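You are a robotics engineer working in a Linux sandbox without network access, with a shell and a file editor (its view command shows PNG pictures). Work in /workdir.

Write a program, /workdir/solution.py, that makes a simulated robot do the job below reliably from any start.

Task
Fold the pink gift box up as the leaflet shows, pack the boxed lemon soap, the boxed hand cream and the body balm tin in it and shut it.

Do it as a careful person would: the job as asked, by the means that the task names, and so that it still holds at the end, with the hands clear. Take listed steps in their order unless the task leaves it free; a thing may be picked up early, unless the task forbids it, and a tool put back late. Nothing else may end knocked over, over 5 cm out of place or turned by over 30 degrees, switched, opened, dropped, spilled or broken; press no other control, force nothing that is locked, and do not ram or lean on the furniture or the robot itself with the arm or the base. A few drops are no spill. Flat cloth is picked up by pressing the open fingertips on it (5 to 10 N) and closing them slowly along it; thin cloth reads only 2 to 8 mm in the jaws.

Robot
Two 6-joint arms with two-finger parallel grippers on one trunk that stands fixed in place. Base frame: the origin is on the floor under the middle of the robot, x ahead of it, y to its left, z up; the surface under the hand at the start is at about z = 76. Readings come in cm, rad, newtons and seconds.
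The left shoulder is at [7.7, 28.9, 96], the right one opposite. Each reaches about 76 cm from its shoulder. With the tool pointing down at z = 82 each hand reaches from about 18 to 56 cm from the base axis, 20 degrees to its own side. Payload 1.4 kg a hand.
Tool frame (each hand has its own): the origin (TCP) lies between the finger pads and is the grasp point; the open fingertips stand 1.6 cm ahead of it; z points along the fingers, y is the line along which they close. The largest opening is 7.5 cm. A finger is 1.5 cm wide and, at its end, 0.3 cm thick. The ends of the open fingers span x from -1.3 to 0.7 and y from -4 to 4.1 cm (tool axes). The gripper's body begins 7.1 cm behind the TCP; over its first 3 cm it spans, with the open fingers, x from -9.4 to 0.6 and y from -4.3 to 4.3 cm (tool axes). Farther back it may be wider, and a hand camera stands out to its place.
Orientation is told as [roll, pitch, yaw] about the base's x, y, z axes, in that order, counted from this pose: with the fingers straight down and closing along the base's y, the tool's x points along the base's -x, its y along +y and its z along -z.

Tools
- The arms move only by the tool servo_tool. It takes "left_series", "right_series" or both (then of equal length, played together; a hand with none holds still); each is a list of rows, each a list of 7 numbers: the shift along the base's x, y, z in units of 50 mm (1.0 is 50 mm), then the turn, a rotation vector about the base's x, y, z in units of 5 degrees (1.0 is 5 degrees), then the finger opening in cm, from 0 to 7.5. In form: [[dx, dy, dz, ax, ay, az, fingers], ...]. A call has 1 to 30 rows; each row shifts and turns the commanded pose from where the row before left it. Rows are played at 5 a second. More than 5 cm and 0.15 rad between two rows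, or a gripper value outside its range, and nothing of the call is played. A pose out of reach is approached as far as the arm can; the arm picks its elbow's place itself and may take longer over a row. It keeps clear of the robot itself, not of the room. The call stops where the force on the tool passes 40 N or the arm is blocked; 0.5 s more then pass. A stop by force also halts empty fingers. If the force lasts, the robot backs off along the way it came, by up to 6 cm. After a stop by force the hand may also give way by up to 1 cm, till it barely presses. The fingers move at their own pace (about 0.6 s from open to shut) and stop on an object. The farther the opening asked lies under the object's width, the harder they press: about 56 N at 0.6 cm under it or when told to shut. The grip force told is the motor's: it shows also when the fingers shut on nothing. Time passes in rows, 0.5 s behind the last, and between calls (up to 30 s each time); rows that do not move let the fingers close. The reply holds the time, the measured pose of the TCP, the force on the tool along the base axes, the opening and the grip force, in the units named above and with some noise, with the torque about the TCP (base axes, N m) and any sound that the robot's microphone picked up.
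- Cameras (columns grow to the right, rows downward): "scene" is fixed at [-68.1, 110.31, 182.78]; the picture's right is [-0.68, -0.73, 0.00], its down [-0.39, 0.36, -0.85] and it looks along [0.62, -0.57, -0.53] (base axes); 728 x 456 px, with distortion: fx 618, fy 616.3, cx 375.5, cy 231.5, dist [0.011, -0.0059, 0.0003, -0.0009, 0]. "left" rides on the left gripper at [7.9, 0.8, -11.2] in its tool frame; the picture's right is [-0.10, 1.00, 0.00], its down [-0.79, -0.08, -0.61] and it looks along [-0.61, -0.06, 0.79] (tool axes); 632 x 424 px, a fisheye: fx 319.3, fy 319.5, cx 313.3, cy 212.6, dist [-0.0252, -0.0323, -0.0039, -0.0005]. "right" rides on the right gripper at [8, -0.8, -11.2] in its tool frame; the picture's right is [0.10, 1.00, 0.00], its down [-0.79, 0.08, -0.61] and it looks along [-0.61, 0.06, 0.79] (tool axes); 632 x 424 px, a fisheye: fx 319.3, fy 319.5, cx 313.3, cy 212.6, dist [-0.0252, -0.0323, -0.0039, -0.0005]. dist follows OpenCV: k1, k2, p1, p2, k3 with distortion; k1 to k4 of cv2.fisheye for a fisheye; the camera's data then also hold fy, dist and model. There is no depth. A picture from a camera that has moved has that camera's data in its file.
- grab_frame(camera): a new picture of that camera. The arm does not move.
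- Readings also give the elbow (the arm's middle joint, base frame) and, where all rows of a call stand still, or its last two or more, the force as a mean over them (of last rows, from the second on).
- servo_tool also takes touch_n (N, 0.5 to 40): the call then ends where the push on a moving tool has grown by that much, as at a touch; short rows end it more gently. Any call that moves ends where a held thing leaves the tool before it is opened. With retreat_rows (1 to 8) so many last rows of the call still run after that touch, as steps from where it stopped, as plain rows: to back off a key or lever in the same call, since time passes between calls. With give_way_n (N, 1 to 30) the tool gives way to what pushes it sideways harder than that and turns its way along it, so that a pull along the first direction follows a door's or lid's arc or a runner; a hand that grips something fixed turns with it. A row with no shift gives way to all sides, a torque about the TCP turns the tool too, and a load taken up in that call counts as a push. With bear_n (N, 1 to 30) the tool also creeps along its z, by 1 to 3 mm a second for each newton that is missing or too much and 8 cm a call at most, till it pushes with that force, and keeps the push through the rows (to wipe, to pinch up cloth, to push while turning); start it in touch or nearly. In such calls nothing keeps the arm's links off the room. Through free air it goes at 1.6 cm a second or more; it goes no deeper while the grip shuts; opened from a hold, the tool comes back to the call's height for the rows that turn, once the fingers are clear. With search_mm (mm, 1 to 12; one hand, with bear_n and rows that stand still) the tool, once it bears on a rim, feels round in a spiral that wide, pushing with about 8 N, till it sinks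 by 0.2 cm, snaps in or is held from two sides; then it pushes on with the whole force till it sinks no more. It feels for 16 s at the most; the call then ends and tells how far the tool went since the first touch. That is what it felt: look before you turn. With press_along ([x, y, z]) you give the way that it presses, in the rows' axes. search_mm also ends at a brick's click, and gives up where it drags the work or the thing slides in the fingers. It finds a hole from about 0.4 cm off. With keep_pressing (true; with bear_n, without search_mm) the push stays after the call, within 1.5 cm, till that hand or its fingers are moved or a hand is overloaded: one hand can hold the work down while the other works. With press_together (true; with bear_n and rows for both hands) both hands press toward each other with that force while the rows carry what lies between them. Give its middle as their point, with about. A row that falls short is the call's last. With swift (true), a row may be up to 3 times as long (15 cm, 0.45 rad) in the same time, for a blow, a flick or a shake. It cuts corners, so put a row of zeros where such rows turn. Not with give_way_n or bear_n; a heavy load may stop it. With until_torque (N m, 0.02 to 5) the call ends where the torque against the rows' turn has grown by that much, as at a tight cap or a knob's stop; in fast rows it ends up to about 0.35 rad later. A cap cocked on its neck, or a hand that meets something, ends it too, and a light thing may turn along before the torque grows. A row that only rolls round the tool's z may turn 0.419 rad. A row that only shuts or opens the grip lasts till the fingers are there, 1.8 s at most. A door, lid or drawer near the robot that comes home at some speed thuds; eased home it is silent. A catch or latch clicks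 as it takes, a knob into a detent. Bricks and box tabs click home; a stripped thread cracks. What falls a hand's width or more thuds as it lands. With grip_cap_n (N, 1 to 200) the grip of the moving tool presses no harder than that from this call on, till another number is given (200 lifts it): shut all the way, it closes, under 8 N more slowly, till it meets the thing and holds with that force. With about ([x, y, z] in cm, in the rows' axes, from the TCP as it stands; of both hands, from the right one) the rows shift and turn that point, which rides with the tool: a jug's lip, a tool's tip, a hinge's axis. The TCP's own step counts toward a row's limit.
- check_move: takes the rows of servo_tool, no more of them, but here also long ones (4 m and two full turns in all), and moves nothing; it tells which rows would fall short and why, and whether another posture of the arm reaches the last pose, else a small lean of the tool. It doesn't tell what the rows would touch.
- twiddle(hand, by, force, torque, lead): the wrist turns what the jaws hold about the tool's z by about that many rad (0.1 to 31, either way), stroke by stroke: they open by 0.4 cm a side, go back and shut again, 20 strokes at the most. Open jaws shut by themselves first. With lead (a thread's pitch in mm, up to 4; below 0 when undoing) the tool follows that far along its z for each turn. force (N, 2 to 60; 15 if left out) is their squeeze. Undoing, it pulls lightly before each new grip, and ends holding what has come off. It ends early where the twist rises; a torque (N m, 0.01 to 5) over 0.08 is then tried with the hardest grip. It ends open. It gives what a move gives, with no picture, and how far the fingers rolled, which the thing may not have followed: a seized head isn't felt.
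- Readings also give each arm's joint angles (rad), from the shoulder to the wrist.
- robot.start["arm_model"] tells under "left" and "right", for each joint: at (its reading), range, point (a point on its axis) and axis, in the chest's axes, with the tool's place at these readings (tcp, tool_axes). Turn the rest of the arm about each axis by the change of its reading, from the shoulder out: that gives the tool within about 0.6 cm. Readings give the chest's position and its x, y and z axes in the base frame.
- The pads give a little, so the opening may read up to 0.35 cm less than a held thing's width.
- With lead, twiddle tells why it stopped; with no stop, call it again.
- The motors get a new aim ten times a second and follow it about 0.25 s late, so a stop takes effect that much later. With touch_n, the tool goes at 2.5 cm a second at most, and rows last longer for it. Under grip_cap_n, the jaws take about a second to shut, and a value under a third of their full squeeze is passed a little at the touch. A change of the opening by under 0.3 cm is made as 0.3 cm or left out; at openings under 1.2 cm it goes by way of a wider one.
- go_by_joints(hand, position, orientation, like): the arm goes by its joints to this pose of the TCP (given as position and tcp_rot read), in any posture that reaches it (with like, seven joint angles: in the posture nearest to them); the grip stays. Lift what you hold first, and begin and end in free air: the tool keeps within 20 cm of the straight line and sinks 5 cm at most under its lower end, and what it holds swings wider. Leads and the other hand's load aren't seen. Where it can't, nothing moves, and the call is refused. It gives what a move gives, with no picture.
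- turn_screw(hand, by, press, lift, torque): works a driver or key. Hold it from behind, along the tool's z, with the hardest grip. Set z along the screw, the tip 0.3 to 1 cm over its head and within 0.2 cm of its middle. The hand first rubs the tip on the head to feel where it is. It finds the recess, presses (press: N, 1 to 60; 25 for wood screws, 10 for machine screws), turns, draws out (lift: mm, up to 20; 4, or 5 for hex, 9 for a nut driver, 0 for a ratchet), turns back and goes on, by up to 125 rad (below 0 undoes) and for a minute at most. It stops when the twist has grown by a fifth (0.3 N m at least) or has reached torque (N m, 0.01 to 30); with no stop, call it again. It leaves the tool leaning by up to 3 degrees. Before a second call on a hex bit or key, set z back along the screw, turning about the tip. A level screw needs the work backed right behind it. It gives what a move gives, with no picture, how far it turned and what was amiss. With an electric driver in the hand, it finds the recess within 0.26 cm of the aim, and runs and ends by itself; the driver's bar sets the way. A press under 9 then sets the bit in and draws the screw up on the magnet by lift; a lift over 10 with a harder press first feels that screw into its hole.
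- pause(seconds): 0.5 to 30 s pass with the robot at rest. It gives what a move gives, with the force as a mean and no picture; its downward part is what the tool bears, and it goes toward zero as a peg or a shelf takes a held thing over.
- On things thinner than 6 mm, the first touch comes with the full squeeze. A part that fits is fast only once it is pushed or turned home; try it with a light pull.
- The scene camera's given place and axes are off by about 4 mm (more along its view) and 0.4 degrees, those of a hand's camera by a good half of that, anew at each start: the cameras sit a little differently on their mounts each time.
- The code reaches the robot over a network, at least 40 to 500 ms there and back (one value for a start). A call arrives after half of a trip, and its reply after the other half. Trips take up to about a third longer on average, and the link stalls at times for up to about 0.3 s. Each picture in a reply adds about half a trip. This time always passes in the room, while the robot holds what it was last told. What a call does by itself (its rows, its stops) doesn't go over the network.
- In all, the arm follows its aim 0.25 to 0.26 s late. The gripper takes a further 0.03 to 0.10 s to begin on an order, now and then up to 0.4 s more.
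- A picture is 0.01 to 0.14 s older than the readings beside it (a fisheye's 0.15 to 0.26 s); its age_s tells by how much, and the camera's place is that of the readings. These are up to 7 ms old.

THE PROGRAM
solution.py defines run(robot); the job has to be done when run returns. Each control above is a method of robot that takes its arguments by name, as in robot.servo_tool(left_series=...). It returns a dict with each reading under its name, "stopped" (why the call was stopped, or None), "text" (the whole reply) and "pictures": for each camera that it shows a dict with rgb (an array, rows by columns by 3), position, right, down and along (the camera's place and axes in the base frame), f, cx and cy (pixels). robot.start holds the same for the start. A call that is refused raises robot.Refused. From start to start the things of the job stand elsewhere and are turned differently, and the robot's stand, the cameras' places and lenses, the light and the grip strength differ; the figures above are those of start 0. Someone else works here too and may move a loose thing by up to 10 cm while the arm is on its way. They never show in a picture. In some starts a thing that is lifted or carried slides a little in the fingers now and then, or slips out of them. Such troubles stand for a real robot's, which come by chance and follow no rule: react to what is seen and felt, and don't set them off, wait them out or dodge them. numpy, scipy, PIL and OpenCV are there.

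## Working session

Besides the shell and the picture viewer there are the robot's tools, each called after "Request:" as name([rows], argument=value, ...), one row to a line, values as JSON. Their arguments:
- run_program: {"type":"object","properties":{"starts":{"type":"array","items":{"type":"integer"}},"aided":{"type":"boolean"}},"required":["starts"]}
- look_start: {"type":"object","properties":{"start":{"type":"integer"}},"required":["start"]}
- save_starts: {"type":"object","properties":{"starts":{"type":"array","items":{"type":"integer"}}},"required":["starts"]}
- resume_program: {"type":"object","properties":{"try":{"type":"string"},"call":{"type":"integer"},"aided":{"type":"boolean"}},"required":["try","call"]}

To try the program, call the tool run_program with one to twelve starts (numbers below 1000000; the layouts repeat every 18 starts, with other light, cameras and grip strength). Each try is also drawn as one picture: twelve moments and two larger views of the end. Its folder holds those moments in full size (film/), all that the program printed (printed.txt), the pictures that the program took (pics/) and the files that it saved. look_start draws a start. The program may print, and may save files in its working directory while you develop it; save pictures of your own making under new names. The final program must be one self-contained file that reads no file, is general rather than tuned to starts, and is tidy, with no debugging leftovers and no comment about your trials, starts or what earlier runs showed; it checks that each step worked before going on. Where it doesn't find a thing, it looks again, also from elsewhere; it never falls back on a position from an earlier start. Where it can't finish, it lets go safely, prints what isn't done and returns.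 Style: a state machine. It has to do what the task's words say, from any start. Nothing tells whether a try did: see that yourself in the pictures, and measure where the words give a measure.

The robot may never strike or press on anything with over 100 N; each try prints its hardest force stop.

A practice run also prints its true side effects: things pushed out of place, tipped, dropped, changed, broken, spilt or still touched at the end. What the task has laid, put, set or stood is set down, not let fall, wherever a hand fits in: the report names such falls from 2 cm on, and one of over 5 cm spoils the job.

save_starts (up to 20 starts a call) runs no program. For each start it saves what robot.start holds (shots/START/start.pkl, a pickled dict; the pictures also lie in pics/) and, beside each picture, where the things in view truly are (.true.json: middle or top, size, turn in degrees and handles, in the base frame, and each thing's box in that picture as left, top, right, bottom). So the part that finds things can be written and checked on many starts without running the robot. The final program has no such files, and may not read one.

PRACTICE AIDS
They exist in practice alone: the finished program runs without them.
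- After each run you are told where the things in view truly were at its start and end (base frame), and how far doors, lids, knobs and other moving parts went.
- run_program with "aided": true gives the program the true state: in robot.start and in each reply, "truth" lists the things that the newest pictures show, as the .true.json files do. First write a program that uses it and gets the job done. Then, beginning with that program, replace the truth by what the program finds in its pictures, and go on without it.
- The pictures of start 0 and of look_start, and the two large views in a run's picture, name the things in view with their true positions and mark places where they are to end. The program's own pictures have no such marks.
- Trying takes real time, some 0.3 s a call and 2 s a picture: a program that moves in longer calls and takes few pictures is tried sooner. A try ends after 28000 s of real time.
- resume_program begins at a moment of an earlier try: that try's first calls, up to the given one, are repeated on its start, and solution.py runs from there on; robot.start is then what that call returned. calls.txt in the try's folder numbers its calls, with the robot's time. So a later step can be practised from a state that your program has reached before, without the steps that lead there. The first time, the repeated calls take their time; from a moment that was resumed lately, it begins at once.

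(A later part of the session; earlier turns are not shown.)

View /tmp/m_scene0.png

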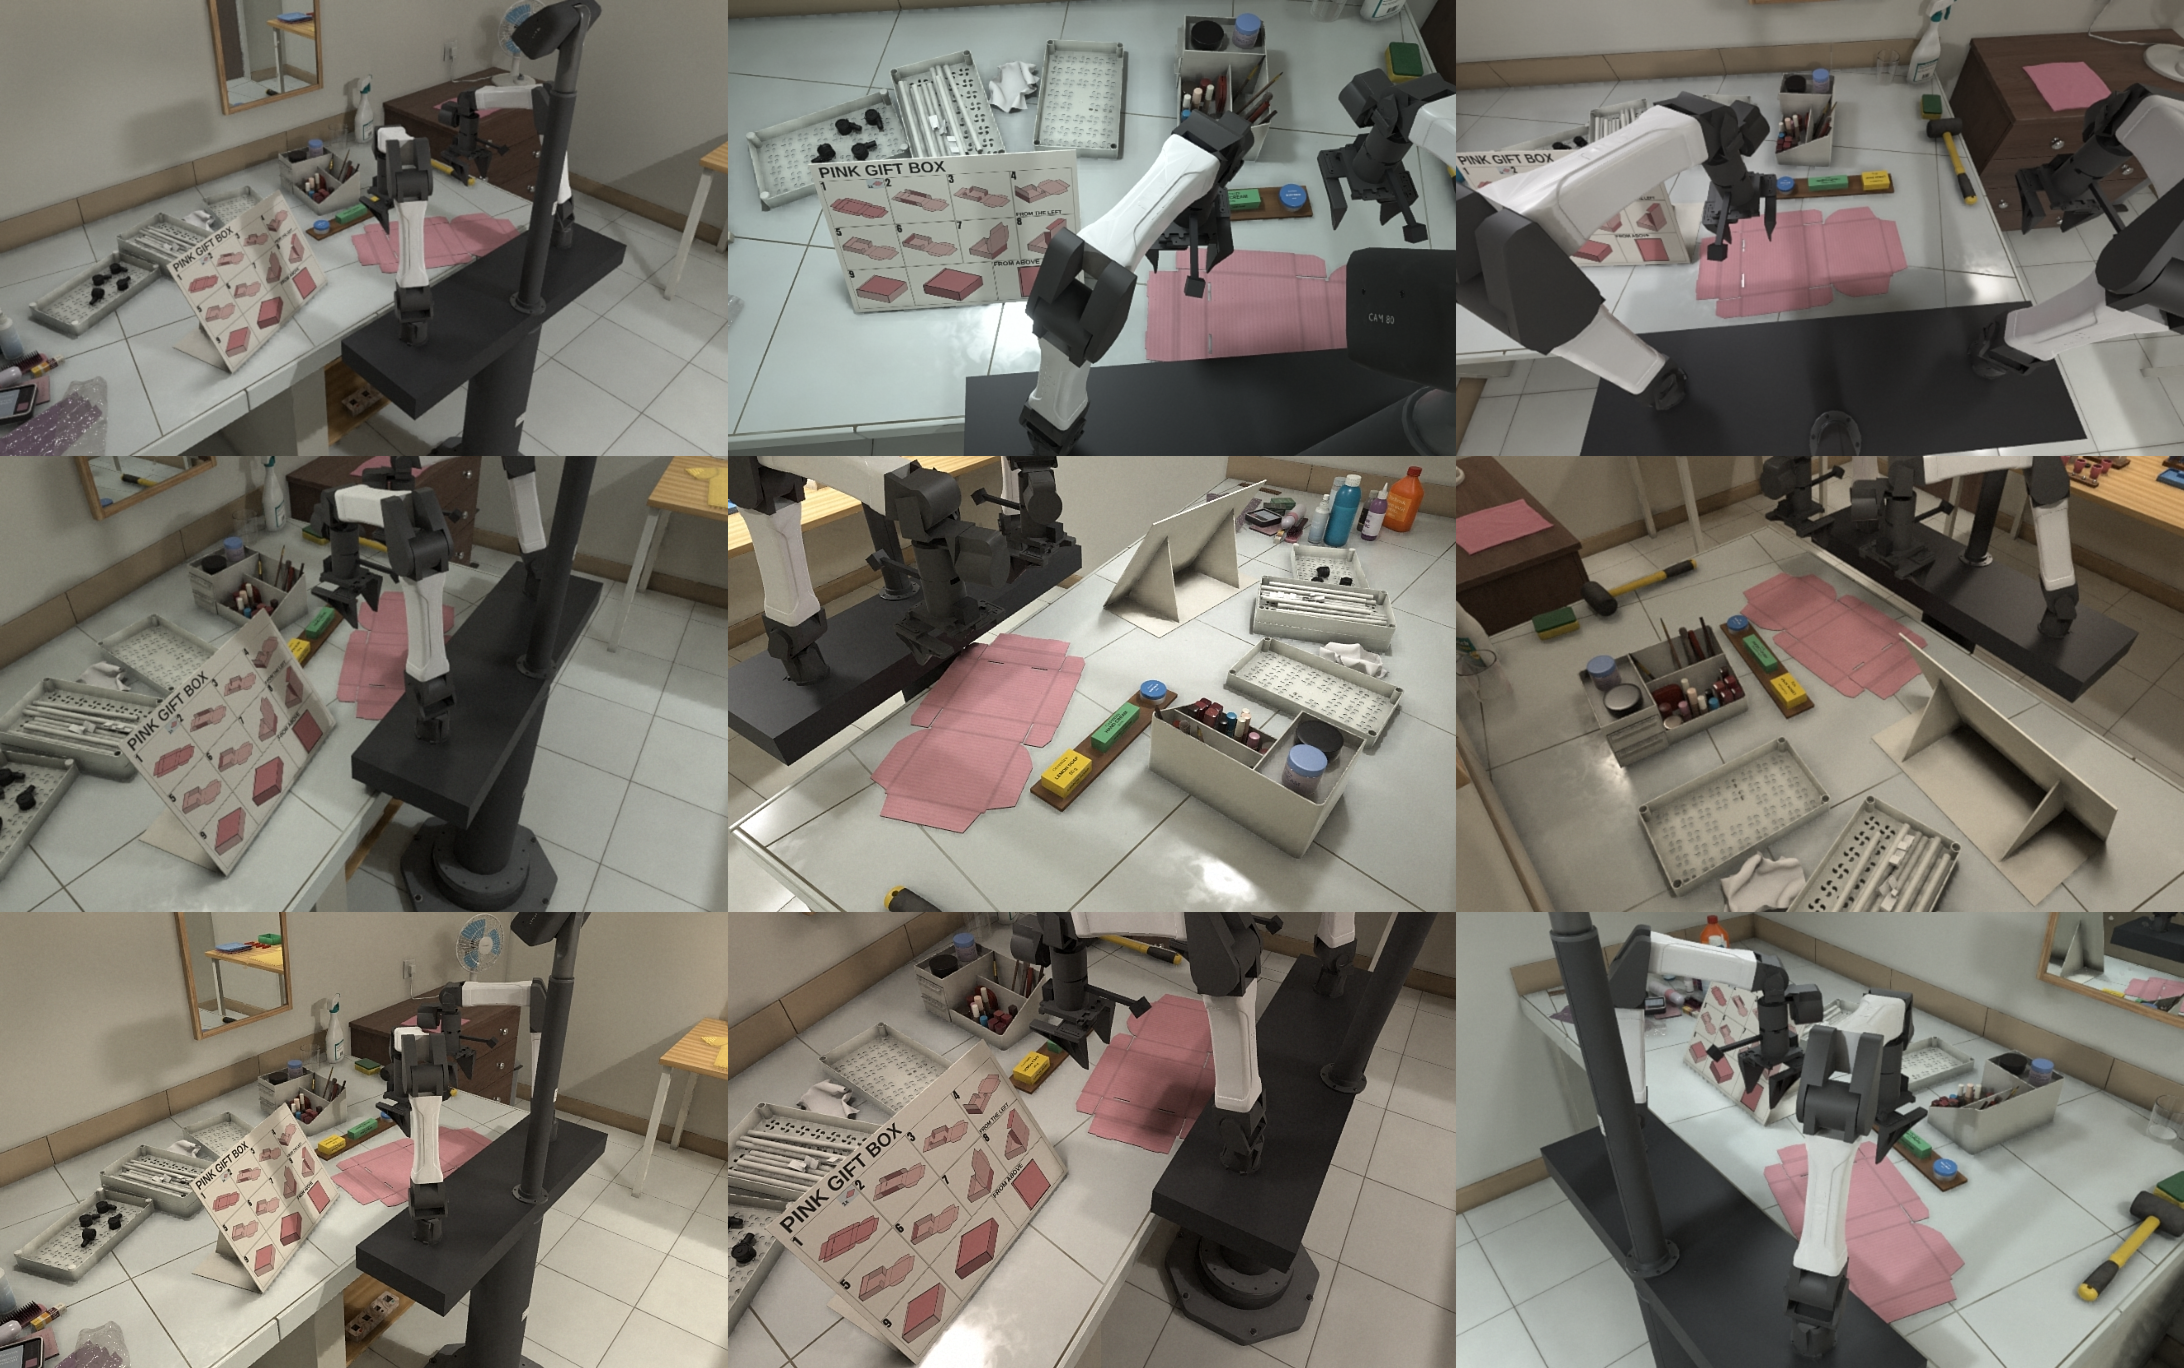

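View /tmp/m_left0.png

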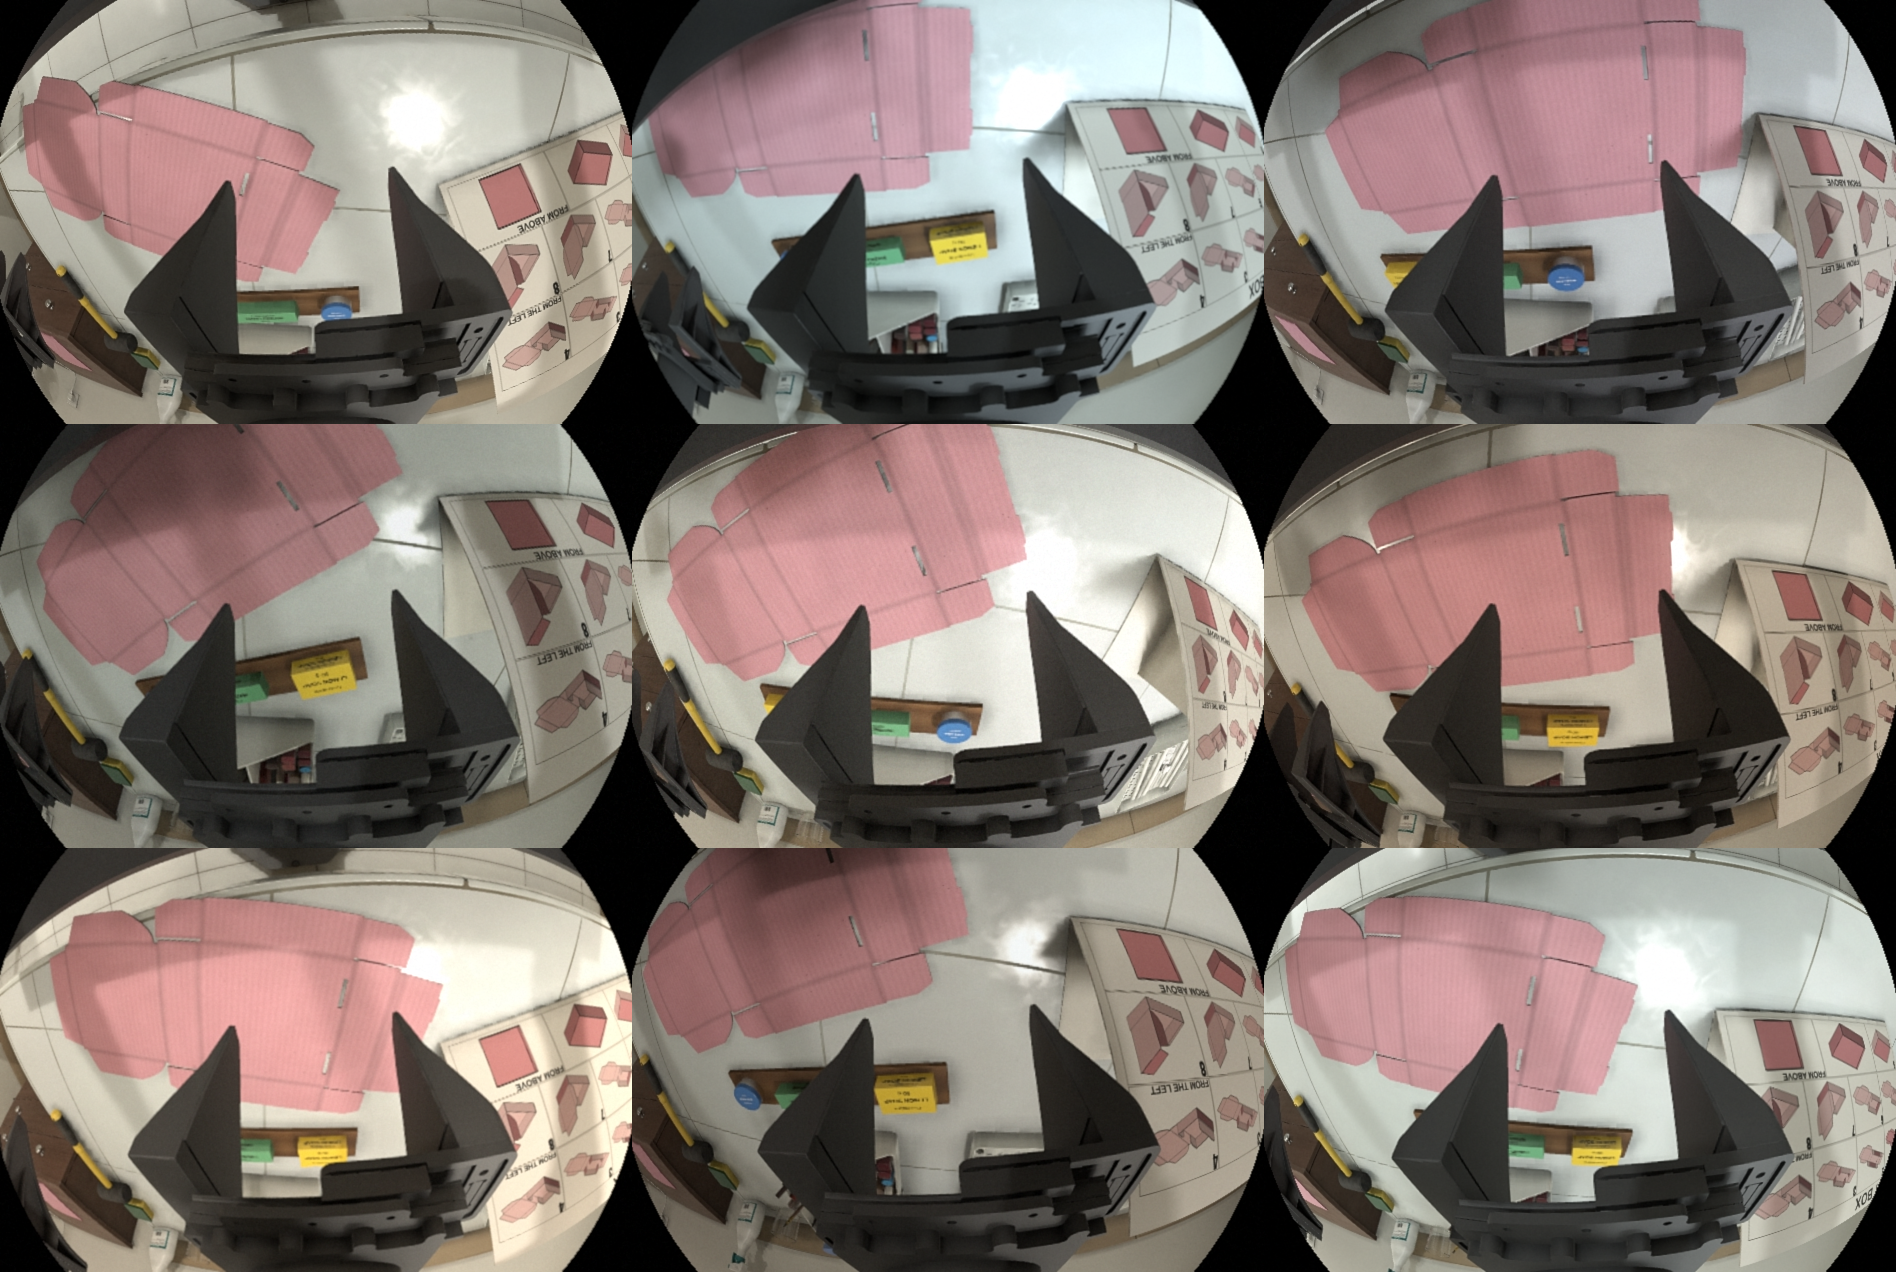

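```bash
cd /workdir; python3 -c "
from PIL import Image
im=Image.open('shots/1/pics/000_scene.png').crop((70,140,370,320)).resize((1500,900),Image.LANCZOS); im.save('/tmp/a.png')
"
python3 - <<'E'
import json,numpy as np
seen={}
for s in range(18):
    T={}
    for c in ('scene','left','right'):
        for t in json.load(open(f'/workdir/shots/{s}/pics/000_{c}.true.json'))['things']: T[t['name']]=t
    b=T['pink gift box']; c=np.array(b['centre']); 
    ax=T['pink gift box back wall']['axis']; a=np.radians(b['yaw'])
    R=np.array([[np.cos(a),-np.sin(a),0],[np.sin(a),np.cos(a),0],[0,0,1]])
    for n,t in T.items():
        if 'moves' in t:
            seen.setdefault(n,[]).append(np.r_[R.T@(np.array(t['centre'])-c),R.T@(np.array(t['pivot'])-c),R.T@t['axis'],R.T@(np.array(t.get('handles',[c])[0])-c),t['shut_open']])
    seen.setdefault('inside',[]).append(R.T@(np.array(T['pink gift box inside']['top'])-c))
np.set_printoptions(precision=2,suppress=True,linewidth=200)
for n,v in seen.items(): print(f'{n:32s}',len(v),np.mean(v,0))
E
```

```text
pink gift box lid                18 [ 0.04 21.93  0.    0.02 13.76  0.    1.   -0.    0.    0.    0.    0.   90.    0.  ]
pink gift box back wall          18 [ 0.01 11.24  0.    0.02  8.67  0.    1.   -0.    0.    0.    0.    0.   90.    0.  ]
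pink gift box right front ear    14 [ 11.67 -11.29   0.    11.75  -8.35   0.    -1.     0.     0.    11.24 -13.56   0.    90.     0.  ]
pink gift box right lid wing     14 [10.67 22.27  0.    8.7  21.94  0.   -0.   -1.    0.   12.2  23.45  0.   90.    0.  ]
pink gift box left lid wing      13 [-10.62  22.3    0.    -8.66  21.95   0.     0.     1.     0.   -12.17  23.47   0.    90.     0.  ]
pink gift box right back ear     15 [11.69 11.15  0.   11.77  8.32  0.    1.   -0.    0.   11.28 13.38  0.   90.    0.  ]
pink gift box left back ear      14 [-11.65  11.21   0.   -11.75   8.37   0.     1.    -0.     0.   -10.63  13.41   0.    90.     0.  ]
pink gift box lid flap           9 [ 0.06 32.16  0.    0.05 30.03  0.    1.   -0.    0.    0.07 33.54  0.   90.    0.  ]
pink gift box right side         15 [11.73 -0.01  0.    9.14 -0.    0.   -0.   -1.    0.    0.    0.    0.   90.    0.  ]
pink gift box front wall         18 [ -0.02 -11.23   0.    -0.01  -8.65   0.    -1.     0.     0.     0.     0.     0.    90.     0.  ]
pink gift box wall top           18 [ -0.03 -14.1    0.    -0.03 -13.75   0.    -1.     0.     0.     0.     0.     0.    90.     0.  ]
inside                           18 [0.01 0.18 0.2 ]
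pink gift box inner wall         15 [ -0.04 -16.95   0.    -0.04 -14.44   0.    -1.     0.     0.    -0.04 -18.67   0.    90.     0.  ]
pink gift box left side          6 [-11.73   0.02   0.    -9.17   0.02   0.     0.     1.     0.     0.     0.     0.    90.     0.  ]
pink gift box left front ear     10 [-11.74 -11.22   0.   -11.8   -8.3    0.    -1.     0.     0.   -10.74 -13.49   0.    90.     0.  ]
```

View /tmp/a.png

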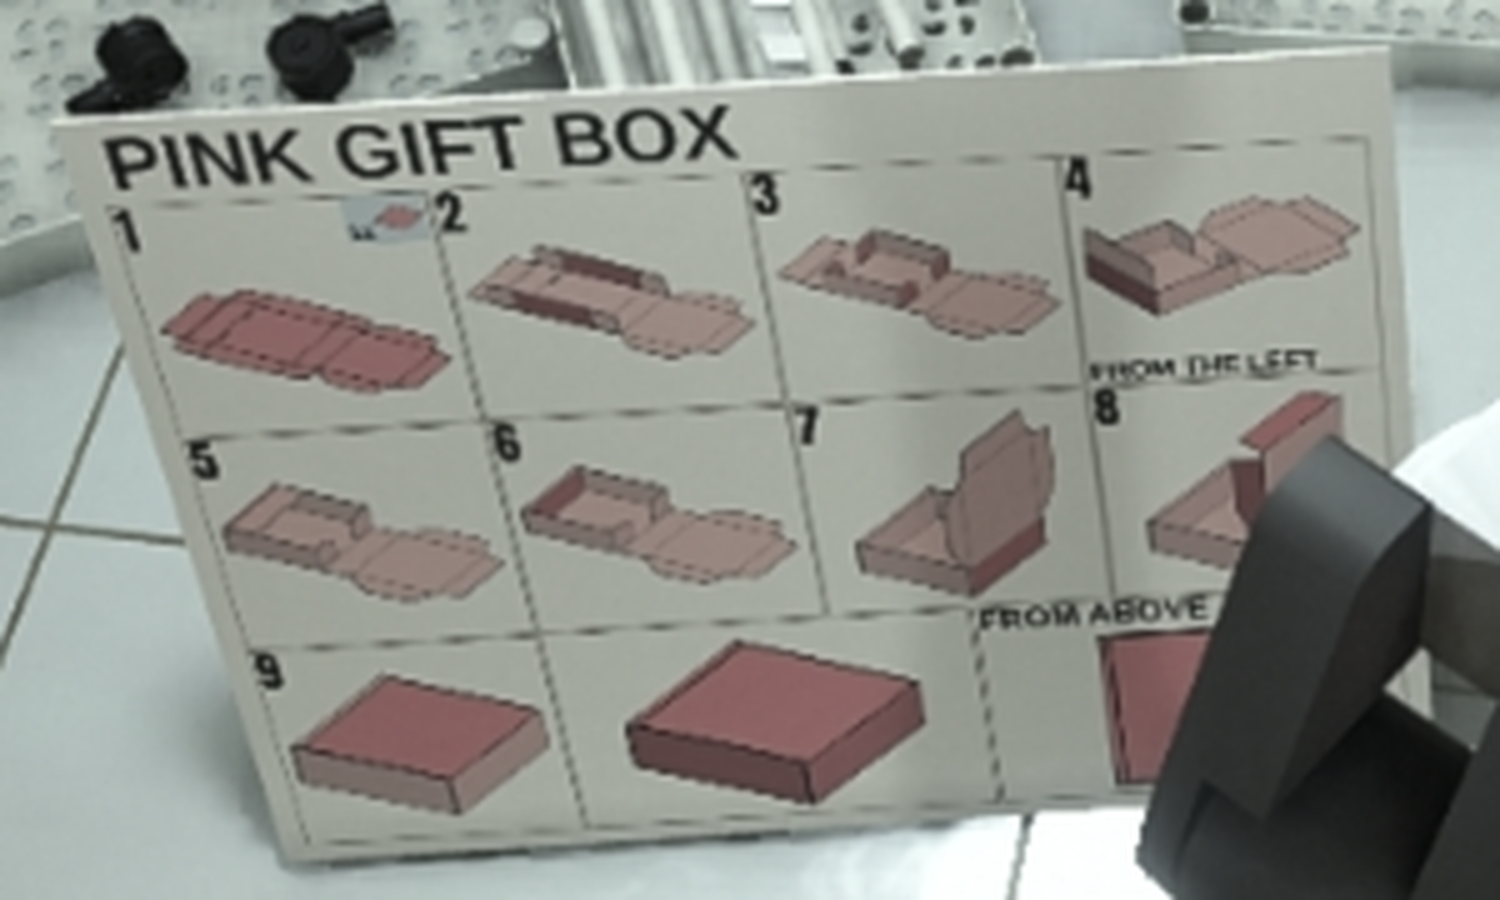

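```bash
mkdir -p /workdir/dev; cd /workdir; which gcc g++ cc
cat > solution.py <<'E'
import numpy as np, pickle, time
from scipy.spatial.transform import Rotation as Rot
R0=np.diag([-1.,1,-1])
def pose(r,h):
    return np.array(r[h+'_position']), Rot.from_euler('xyz',r[h+'_tcp_rot']).as_matrix()@R0
def run(robot):
    st=robot.start
    print([k for k in dir(robot) if not k.startswith('_')])
    log=[]
    def sv(**k):
        t=time.time(); r=robot.servo_tool(**k); print('dt',time.time()-t, list(r['pictures'])); print(r['text']); print(list(r.keys())); log.append(r); return r
    sv(left_series=[[0,0,0.5,0,0,0,7.5]]*2)
    sv(left_series=[[0,0,0,0,0,0,7.5]]*2)
    sv(left_series=[[0,0,0,0,0,0,7.5]]*2)
    sv(left_series=[[0,0,-0.5,0,0,0,7.5]]*2)
    print(robot.check_move(left_series=[[-1,7,1,0,-8,0,7.5]])['text'])
    sv(left_series=[[-0.1,0.6,0.1,0,-0.2,0,7.5]]*10)
    t=time.time(); r=robot.grab_frame(camera='left'); print(time.time()-t, r['text'], list(r.keys()))
    r=robot.pause(seconds=1); print(r['text'])
    pickle.dump(log,open('log.pkl','wb'))
E
```

```text
which: no gcc in (/usr/local/sbin:/usr/local/bin:/usr/sbin:/usr/bin:/sbin:/bin)
which: no g++ in (/usr/local/sbin:/usr/local/bin:/usr/sbin:/usr/bin:/sbin:/bin)
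which: no cc in (/usr/local/sbin:/usr/local/bin:/usr/sbin:/usr/bin:/sbin:/bin)
```

Request:
run_program(starts=[4], aided=true)

```text
start 4: the program ran to its end; ended at 10 s after 8 calls; force stops 0; side effects: none; picture: runs/002_start4/film.png
truly, at the start (base frame, cm): pink gift box middle [29.9, -6.0, 76.1], turned -161.0 degrees; boxed lemon soap middle [55.3, -19.2, 78.3], turned 87.0 degrees; pink gift box inside top [30.0, -6.2, 76.3], turned -161.0 degrees; boxed hand cream middle [56.5, -5.3, 78.3], turned 87.0 degrees; body balm tin middle [57.6, 7.2, 78.2], turned 85.0 degrees; pink gift box front wall middle [26.3, 4.6, 76.1], turned to -0.0 degrees (shut 90.0, open 0.0); pink gift box wall top middle [25.4, 7.4, 76.1], turned to -0.0 degrees (shut 90.0, open 0.0); pink gift box inner wall middle [24.5, 10.1, 76.1], turned to -0.0 degrees (shut 90.0, open 0.0); pink gift box back wall middle [33.6, -16.6, 76.1], turned to -0.0 degrees (shut 90.0, open 0.0); pink gift box lid middle [37.0, -26.8, 76.1], turned to 0.0 degrees (shut 90.0, open 0.0); pink gift box left front ear middle [37.4, 8.4, 76.1], turned to -0.0 degrees (shut 90.0, open 0.0); pink gift box right back ear middle [22.5, -20.3, 76.1], turned to 0.0 degrees (shut 90.0, open 0.0); pink gift box right lid wing middle [27.0, -30.5, 76.1], turned to 0.0 degrees (shut 90.0, open 0.0); pink gift box right front ear middle [15.2, 0.9, 76.1], turned to -0.0 degrees (shut 90.0, open 0.0); pink gift box left lid wing middle [47.2, -23.6, 76.1], turned to 0.0 degrees (shut 90.0, open 0.0); pink gift box left back ear middle [44.6, -12.8, 76.1], turned to 0.0 degrees (shut 90.0, open 0.0)
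truly, at the end (base frame, cm): pink gift box middle [29.9, -6.0, 76.1], turned -161.0 degrees; boxed lemon soap middle [55.3, -19.2, 78.3], turned 87.0 degrees; pink gift box inside top [30.0, -6.2, 76.3], turned -161.0 degrees; boxed hand cream middle [56.5, -5.3, 78.3], turned 87.0 degrees; body balm tin middle [57.6, 7.2, 78.2], turned 85.0 degrees; pink gift box back wall middle [33.6, -16.6, 76.1], turned to -0.0 degrees (shut 90.0, open 0.0); pink gift box lid middle [37.0, -26.8, 76.1], turned to 0.0 degrees (shut 90.0, open 0.0); pink gift box right back ear middle [22.5, -20.3, 76.1], turned to 0.0 degrees (shut 90.0, open 0.0); pink gift box right lid wing middle [27.0, -30.5, 76.1], turned to 0.0 degrees (shut 90.0, open 0.0); pink gift box left lid wing middle [47.2, -23.6, 76.1], turned to 0.0 degrees (shut 90.0, open 0.0); pink gift box left back ear middle [44.6, -12.8, 76.1], turned to 0.0 degrees (shut 90.0, open 0.0); pink gift box lid flap middle [40.3, -36.4, 76.1], turned to 0.0 degrees (shut 90.0, open 0.0); pink gift box right side middle [18.8, -9.8, 76.1], turned to 0.0 degrees (shut 90.0, open 0.0); pink gift box left side middle [41.0, -2.2, 76.1], turned to 0.0 degrees (shut 90.0, open 0.0); gift box leaflet middle [44.2, 50.7, 89.3], turned -104.0 degrees; pink gift box front wall middle [26.3, 4.6, 76.1], turned to -0.0 degrees (shut 90.0, open 0.0)
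truly, parts that move: pink gift box front wall turns from 90 (shut) to 0 (open) degrees: -0 at the start, -0 to -0 on the way, -0 at the end; pink gift box wall top turns from 90 (shut) to 0 (open) degrees: -0 at the start, -0 to -0 on the way, -0 at the end; pink gift box inner wall turns from 90 (shut) to 0 (open) degrees: -0 at the start, -0 to -0 on the way, -0 at the end; pink gift box back wall turns from 90 (shut) to 0 (open) degrees: -0 at the start, -0 to -0 on the way, -0 at the end; pink gift box lid turns from 90 (shut) to 0 (open) degrees: 0 at the start, 0 to 0 on the way, 0 at the end; pink gift box left front ear turns from 90 (shut) to 0 (open) degrees: -0 at the start, -0 to -0 on the way, -0 at the end; pink gift box right back ear turns from 90 (shut) to 0 (open) degrees: 0 at the start, 0 to 0 on the way, 0 at the end; pink gift box right lid wing turns from 90 (shut) to 0 (open) degrees: 0 at the start, 0 to 0 on the way, 0 at the end
 'left_position', 'left_tcp_rot', 'left_contact_force', 'left_moment', 'left_grip_width', 'left_gripper_force', 'left_joint angles', 'left_elbow', 'right_position', 'right_tcp_rot', 'right_contact_force', 'right_moment', 'right_grip_width', 'right_gripper_force', 'right_joint angles', 'right_elbow', "left joints allow a turn about the tool's z of", 'chest position', 'chest axes', 'truth', 'pictures']
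every row is in reach
dt 0.9100825786590576 []
time: 7.6
left_position: [21.63, 35.62, 102.16]
left_tcp_rot: [0.0, -0.171, -0.002]
left_contact_force: [0.4, -0.6, -2.0]
left_moment: [-0.04, 0.02, 0.01]
left_grip_width: 7.49
left_gripper_force: 0.1
left_joint angles: [-0.316, -0.374, 0.0, 1.944, 1.408, 1.518, -0.314]
left_elbow: [-1.28, 27.59, 120.6]
right_position: [33.16, -21.41, 97.33]
right_tcp_rot: [0.009, -0.006, 0.0]
right_contact_force: [0.4, -0.9, 0.4]
right_moment: [-0.04, -0.01, -0.03]
right_grip_width: 7.49
right_gripper_force: 0.1
right_joint angles: [0.262, 0.202, 0.0, 1.628, 1.306, 1.564, 0.262]
right_elbow: [13.1, -28.1, 121.9]
left joints allow a turn about the tool's z of: [1.92, -2.618]
chest position: [0.0, -0.01, 96.0]
chest axes: [[1.0, 0.0, 0.0], [0.0, 1.0, 0.0], [0.0, 0.0, 1.0]]
['stopped', 'text', 'time', 'left_position', 'left_tcp_rot', 'left_contact_force', 'left_moment', 'left_grip_width', 'left_gripper_force', 'left_joint angles', 'left_elbow', 'right_position', 'right_tcp_rot', 'right_contact_force', 'right_moment', 'right_grip_width', 'right_gripper_force', 'right_joint angles', 'right_elbow', "left joints allow a turn about the tool's z of", 'chest position', 'chest axes', 'truth', 'pictures']
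0.913710355758667 taken ['stopped', 'text', 'taken', 'truth', 'pictures']
time: 9.8
left_position: [21.63, 35.62, 102.17]
left_tcp_rot: [0.0, -0.171, -0.002]
left_contact_force: [-0.1, -0.6, -1.0]
left_mean force: [-0.11, -0.27, -1.05]
left_moment: [0.01, -0.01, 0.02]
left_grip_width: 7.49
left_gripper_force: 0.0
left_joint angles: [-0.316, -0.374, 0.0, 1.944, 1.408, 1.518, -0.314]
left_elbow: [-1.28, 27.59, 120.6]
right_position: [33.16, -21.42, 97.33]
right_tcp_rot: [0.009, -0.006, 0.0]
right_contact_force: [0.1, 0.4, -0.6]
right_mean force: [0.06, 0.15, 0.02]
right_moment: [0.03, -0.01, 0.01]
right_grip_width: 7.49
right_gripper_force: 0.0
right_joint angles: [0.262, 0.202, 0.0, 1.628, 1.306, 1.564, 0.262]
right_elbow: [13.1, -28.1, 121.9]
chest position: [0.0, -0.01, 96.0]
chest axes: [[1.0, 0.0, 0.0], [0.0, 1.0, 0.0], [0.0, 0.0, 1.0]]
```

```bash
cd /workdir; find runs -type f | head -50; cat runs/002_start4/calls.txt; grep -v "^right_\|^chest\|^\['stopped" runs/002_start4/printed.txt | head -70
```

```text
runs/002_start4/film/01_0s.png
runs/002_start4/film/03_8s.png
runs/002_start4/film/11_10s.png
runs/002_start4/film/10_10s.png
runs/002_start4/film/05_8s.png
runs/002_start4/film/08_8s.png
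runs/002_start4/film/02_0s.png
runs/002_start4/film/00_0s.png
runs/002_start4/film/09_10s.png
runs/002_start4/film/07_8s.png
runs/002_start4/film/04_8s.png
runs/002_start4/film/06_8s.png
runs/002_start4/calls.txt
runs/002_start4/solution.py
runs/002_start4/printed.txt
runs/002_start4/pics/000_scene.png
runs/002_start4/pics/000_left.json
runs/002_start4/pics/000_left.png
runs/002_start4/pics/008_left.png
runs/002_start4/pics/000_scene.json
runs/002_start4/pics/008_left.json
runs/002_start4/pics/000_right.png
runs/002_start4/pics/000_right.json
runs/002_start4/log.pkl
runs/002_start4/film.png
1 1.1 s servo_tool
2 2.2 s servo_tool
3 3.4 s servo_tool
4 4.6 s servo_tool
5 4.8 s check_move
6 7.6 s servo_tool
7 7.9 s grab_frame
8 9.8 s pause
['Refused', 'start']
dt 0.44712376594543457 []
time: 1.1
left_position: [26.62, 5.69, 102.34]
left_tcp_rot: [-0.007, -0.013, -0.005]
left_contact_force: [-2.1, 1.7, -0.6]
left_moment: [0.02, -0.05, -0.02]
left_grip_width: 7.49
left_gripper_force: 0.1
left_joint angles: [0.773, 0.304, 0.0, 1.299, 1.525, 1.574, 0.768]
left_elbow: [13.11, 23.09, 121.21]
left joints allow a turn about the tool's z of: [0.175, -1.222]
dt 0.4178612232208252 []
time: 2.2
left_position: [26.62, 5.68, 102.35]
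left_tcp_rot: [-0.007, -0.013, -0.005]
left_contact_force: [-0.3, 2.3, -1.0]
left_mean force: [-1.22, 1.61, -0.92]
left_moment: [0.01, 0.04, -0.05]
left_grip_width: 7.49
left_gripper_force: 0.1
left_joint angles: [0.773, 0.304, 0.0, 1.299, 1.525, 1.574, 0.768]
left_elbow: [13.11, 23.09, 121.21]
left joints allow a turn about the tool's z of: [0.175, -1.222]
dt 0.4120030403137207 []
time: 3.4
left_position: [26.63, 5.68, 102.35]
left_tcp_rot: [-0.007, -0.013, -0.005]
left_contact_force: [-1.1, 1.1, -2.2]
left_mean force: [-1.0, 1.11, -1.01]
left_moment: [0.02, -0.04, -0.02]
left_grip_width: 7.49
left_gripper_force: 0.0
left_joint angles: [0.773, 0.304, 0.0, 1.299, 1.525, 1.574, 0.768]
left_elbow: [13.11, 23.09, 121.21]
left joints allow a turn about the tool's z of: [0.175, -1.222]
dt 0.43853235244750977 []
time: 4.6
left_position: [26.8, 5.5, 97.25]
left_tcp_rot: [0.0, -0.005, -0.005]
left_contact_force: [2.6, -1.0, 1.3]
left_moment: [0.02, 0.03, -0.02]
left_grip_width: 7.49
left_gripper_force: 0.0
left_joint angles: [0.773, 0.302, 0.0, 1.504, 1.332, 1.574, 0.77]
left_elbow: [13.11, 23.09, 121.21]
left joints allow a turn about the tool's z of: [2.967, -1.222]
every row is in reach
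dt 0.9100825786590576 []
time: 7.6
left_position: [21.63, 35.62, 102.16]
left_tcp_rot: [0.0, -0.171, -0.002]
left_contact_force: [0.4, -0.6, -2.0]
left_moment: [-0.04, 0.02, 0.01]
left_grip_width: 7.49
left_gripper_force: 0.1
left_joint angles: [-0.316, -0.374, 0.0, 1.944, 1.408, 1.518, -0.314]
left_elbow: [-1.28, 27.59, 120.6]
left joints allow a turn about the tool's z of: [1.92, -2.618]
0.913710355758667 taken ['stopped', 'text', 'taken', 'truth', 'pictures']
time: 9.8
left_position: [21.63, 35.62, 102.17]
left_tcp_rot: [0.0, -0.171, -0.002]
left_contact_force: [-0.1, -0.6, -1.0]
left_mean force: [-0.11, -0.27, -1.05]
left_moment: [0.01, -0.01, 0.02]
left_grip_width: 7.49
left_gripper_force: 0.0
left_joint angles: [-0.316, -0.374, 0.0, 1.944, 1.408, 1.518, -0.314]
left_elbow: [-1.28, 27.59, 120.6]
```

View /workdir/runs/002_start4/film.png

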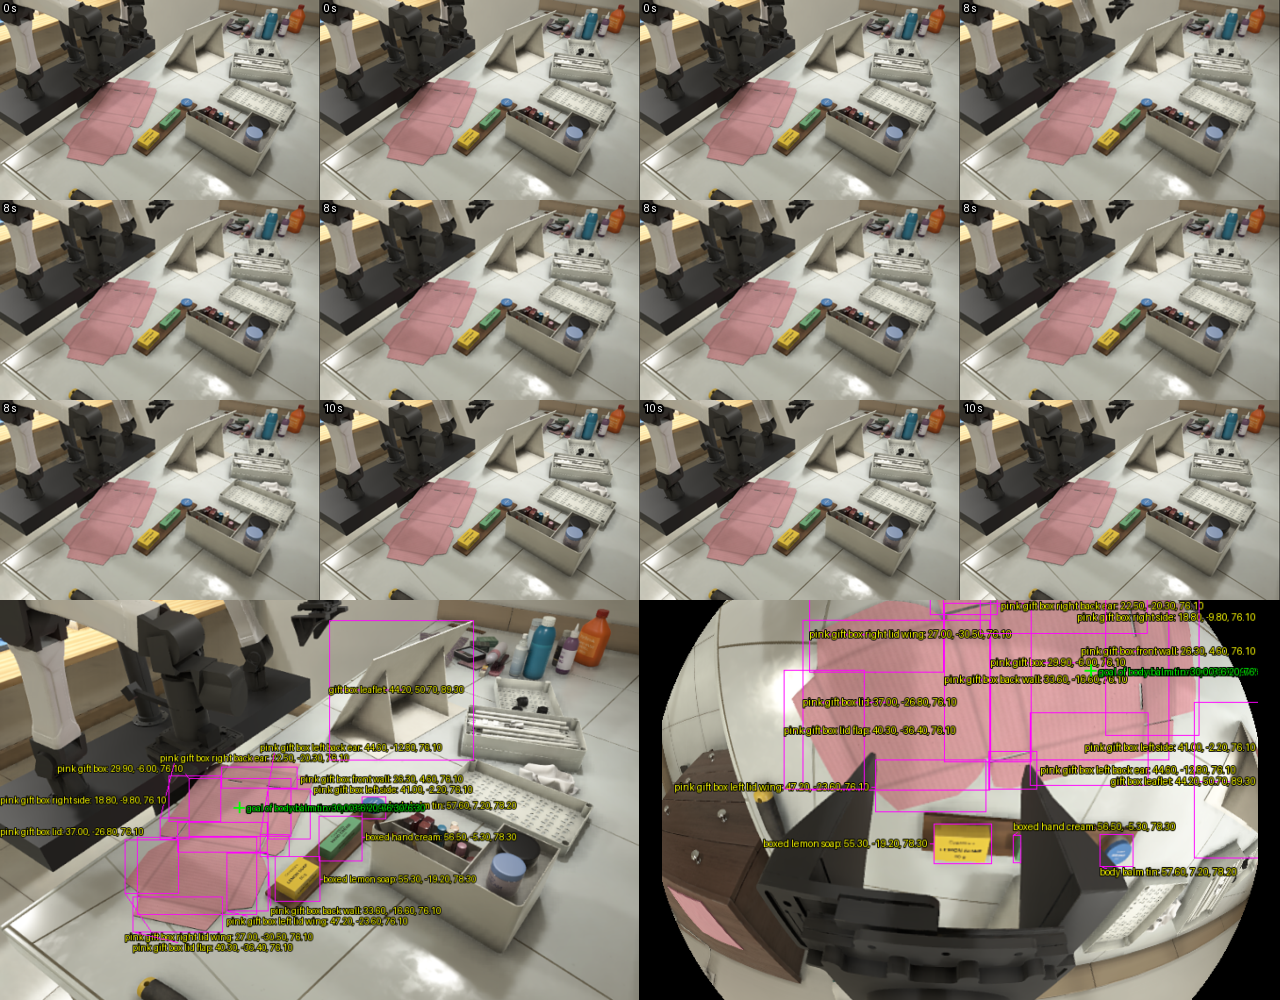

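```bash
cd /workdir; python3 -c "
from PIL import Image
im=Image.open('runs/002_start4/pics/008_left.png').rotate(180).resize((1264,848),Image.LANCZOS); im.save('/tmp/a.png')
"
```

```text
(no output)
```

View /tmp/a.png

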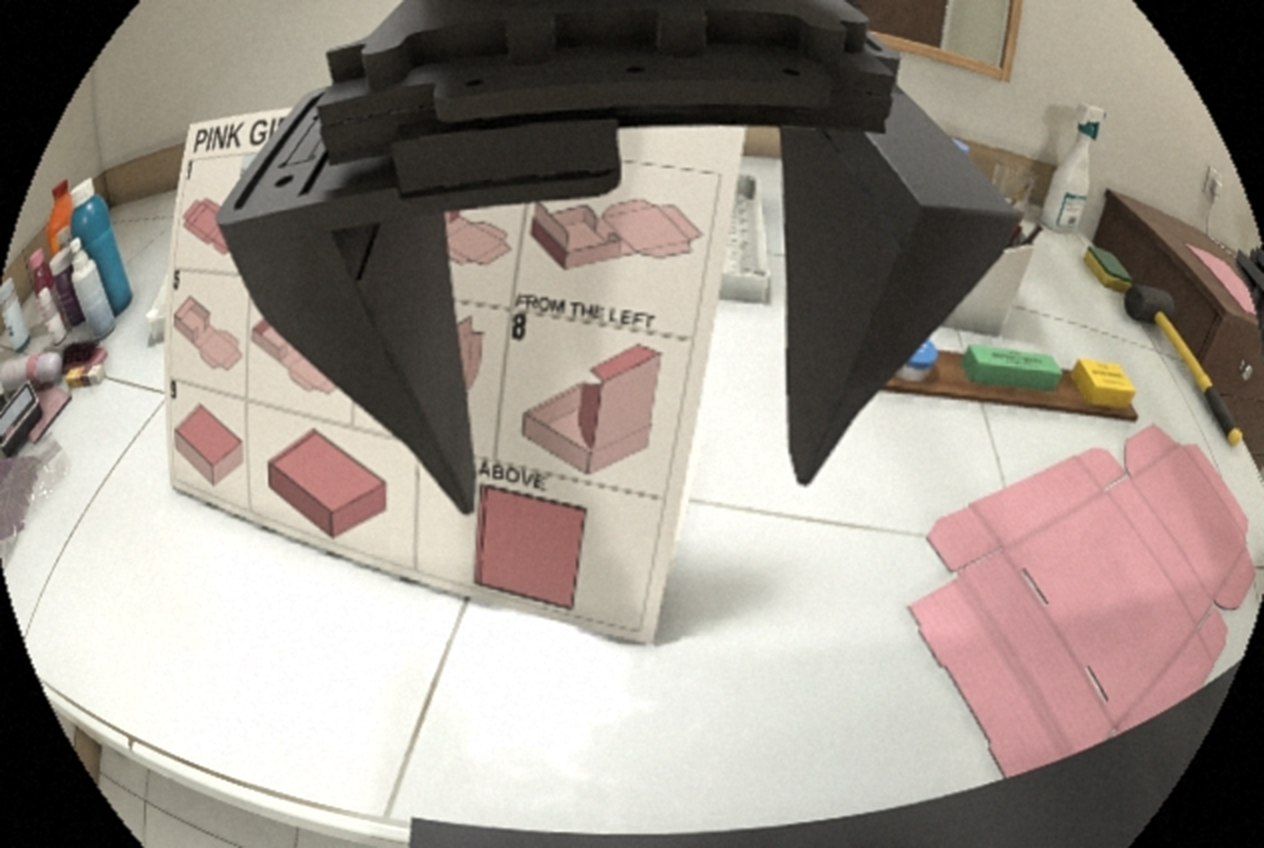

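```bash
cd /workdir/dev; cat > kin.py <<'E'
import numpy as np
from scipy.spatial.transform import Rotation as Rot
R0=np.diag([-1.,1,-1])
IDX=[0,1,3,4,5,6]
def rv(v):
    v=np.asarray(v,float); a=np.linalg.norm(v)
    if a<1e-12: return np.eye(3)
    k=v/a; K=np.array([[0,-k[2],k[1]],[k[2],0,-k[0]],[-k[1],k[0],0]])
    return np.eye(3)+np.sin(a)*K+(1-np.cos(a))*K@K
def logr(R): return Rot.from_matrix(R).as_rotvec()
def read_pose(r,h):
    return np.array(r[h+'_position'],float), Rot.from_euler('xyz',r[h+'_tcp_rot']).as_matrix()@R0
class Arm:
    def __init__(s,st,h):
        m=st['arm_model'][h]; c=np.array(st['chest position']); A=np.array(st['chest axes']).T
        s.q0=np.array(m['at'])[IDX]; s.lim=np.array(m['range'])[IDX]
        s.pt=np.array(m['point'])[IDX]+np.array([0,0,96.]); s.ax=np.array(m['axis'])[IDX]; s.ax/=np.linalg.norm(s.ax,axis=1)[:,None]
        s.p0=np.array(m['tcp'])+np.array([0,0,96.]); U,_,V=np.linalg.svd(np.array(m['tool_axes']).T); s.R0=U@V
    def fk(s,q,full=False):
        R=np.eye(3); t=np.zeros(3); P=[];Z=[]
        for i in range(6):
            P.append(R@s.pt[i]+t); Z.append(R@s.ax[i])
            Ri=rv(s.ax[i]*(q[i]-s.q0[i])); t=t+R@(s.pt[i]-Ri@s.pt[i]); R=R@Ri
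        p=R@s.p0+t
        if full: return p,R@s.R0,np.array(P),np.array(Z)
        return p,R@s.R0
    def ik(s,p,R,q=None,it=40):
        q=s.q0.copy() if q is None else np.array(q,float)
        for _ in range(it):
            pp,RR,P,Z=s.fk(q,True)
            e=np.r_[p-pp,20*logr(R@RR.T)]
            if np.abs(e).max()<2e-3: break
            J=np.vstack([np.cross(Z,pp-P).T,20*Z.T])
            d=np.linalg.solve(J.T@J+0.5*np.eye(6),J.T@e); d*=min(1,0.4/max(1e-9,np.abs(d).max()))
            q=np.clip(q+d,s.lim[:,0],s.lim[:,1])
        return q,np.linalg.norm(e)
E
python3 - <<'E'
import pickle,numpy as np
from kin import *
np.set_printoptions(precision=3,suppress=True,linewidth=200)
st=pickle.load(open('../shots/4/start.pkl','rb')); log=pickle.load(open('../runs/002_start4/log.pkl','rb'))
a=Arm(st,'left')
for r in log:
    p,R=a.fk(np.array(r['left_joint angles'])[IDX]); pp,RR=read_pose(r,'left'); print(p-pp,np.degrees(logr(R@RR.T)))
print([t['name'] for t in log[-1]['truth']] if isinstance(log[-1]['truth'],list) else log[-1]['truth'])
for s in (0,4,9):
  st=pickle.load(open(f'../shots/{s}/start.pkl','rb'))
  for h in ('left','right'):
    a=Arm(st,h); p,R,P,Z=a.fk(np.array([0,0,np.pi/2,np.pi/2,np.pi/2,0]),True); print(h,p,R.ravel());
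    if s==0: print(P,Z)
    c=st['pictures'][h]; pp,RR=read_pose(st,h); print('   cam',RR.T@(c['position']-pp),RR.T@c['right'],RR.T@c['down'],RR.T@c['along'],c['f'],c['cx'],c['cy'],c['dist'])
E
```

```text
[ 0.004 -0.011 -0.014] [-0.015  0.055 -0.005]
[ 0.004 -0.001 -0.024] [-0.015  0.055 -0.005]
[-0.006 -0.001 -0.024] [-0.015  0.055 -0.005]
[ 0.006 -0.007  0.039] [-0.018  0.009  0.107]
[ 0.043 -0.     0.006] [ 0.041 -0.055 -0.024]
['pink gift box', 'boxed lemon soap', 'pink gift box inside', 'boxed hand cream', 'body balm tin', 'pink gift box back wall', 'pink gift box lid', 'pink gift box right back ear', 'pink gift box right lid wing', 'pink gift box left lid wing', 'pink gift box left back ear', 'pink gift box lid flap', 'pink gift box right side', 'pink gift box left side', 'gift box leaflet', 'pink gift box front wall']
left [ 28.102  30.003 104.371] [-1.  0.  0.  0.  1. -0. -0. -0. -1.]
[[  6.     30.     91.91 ]
 [  7.997  29.994  96.   ]
 [  8.006  29.998 122.402]
 [ 32.497  29.998 128.399]
 [ 36.448  30.003 121.001]
 [ 32.508  29.998 117.469]] [[ 0.  0. -1.]
 [ 0.  1.  0.]
 [ 0.  1.  0.]
 [ 0.  1. -0.]
 [ 1. -0.  0.]
 [-0.  0.  1.]]
   cam [  7.915   0.726 -11.106] [-0.096  0.995 -0.001] [-0.787 -0.076 -0.612] [-0.609 -0.058  0.791] 319.3 313.3 212.6 [-0.025 -0.032 -0.004 -0.001]
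right [ 28.096 -30.002 104.369] [-1.  0.  0.  0.  1. -0. -0. -0. -1.]
[[  6.    -30.     91.91 ]
 [  7.998 -29.994  96.   ]
 [  8.001 -29.995 122.404]
 [ 32.498 -30.001 128.403]
 [ 36.451 -30.006 121.002]
 [ 32.494 -30.001 117.473]] [[ 0.  0.  1.]
 [ 0.  1.  0.]
 [ 0.  1.  0.]
 [ 0.  1.  0.]
 [-1.  0. -0.]
 [ 0. -0. -1.]]
   cam [  7.898  -0.802 -11.128] [ 0.096  0.995 -0.001] [-0.787  0.075 -0.613] [-0.61  0.06  0.79] 319.3 313.3 212.6 [-0.025 -0.032 -0.004 -0.001]
left [ 28.101  29.992 104.379] [-1.  0.  0.  0.  1. -0. -0. -0. -1.]
   cam [  7.965   0.844 -11.148] [-0.099  0.995  0.001] [-0.787 -0.078 -0.612] [-0.608 -0.061  0.791] 319.3 313.3 212.6 [-0.025 -0.032 -0.004 -0.001]
right [ 28.099 -29.999 104.367] [-1. -0.  0. -0.  1.  0. -0.  0. -1.]
   cam [  7.973  -0.74  -11.155] [ 0.097  0.995 -0.   ] [-0.788  0.076 -0.61 ] [-0.607  0.059  0.792] 319.3 313.3 212.6 [-0.025 -0.032 -0.004 -0.001]
left [ 28.107  30.006 104.372] [-1.  0.  0.  0.  1.  0. -0.  0. -1.]
   cam [  7.974   0.802 -11.144] [-0.096  0.995 -0.   ] [-0.787 -0.076 -0.613] [-0.61  -0.058  0.79 ] 319.3 313.3 212.6 [-0.025 -0.032 -0.004 -0.001]
right [ 28.105 -29.998 104.373] [-1.  0.  0.  0.  1. -0. -0. -0. -1.]
   cam [  8.011  -0.728 -11.144] [ 0.099  0.995 -0.   ] [-0.786  0.078 -0.613] [-0.61   0.061  0.79 ] 319.3 313.3 212.6 [-0.025 -0.032 -0.004 -0.001]
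```

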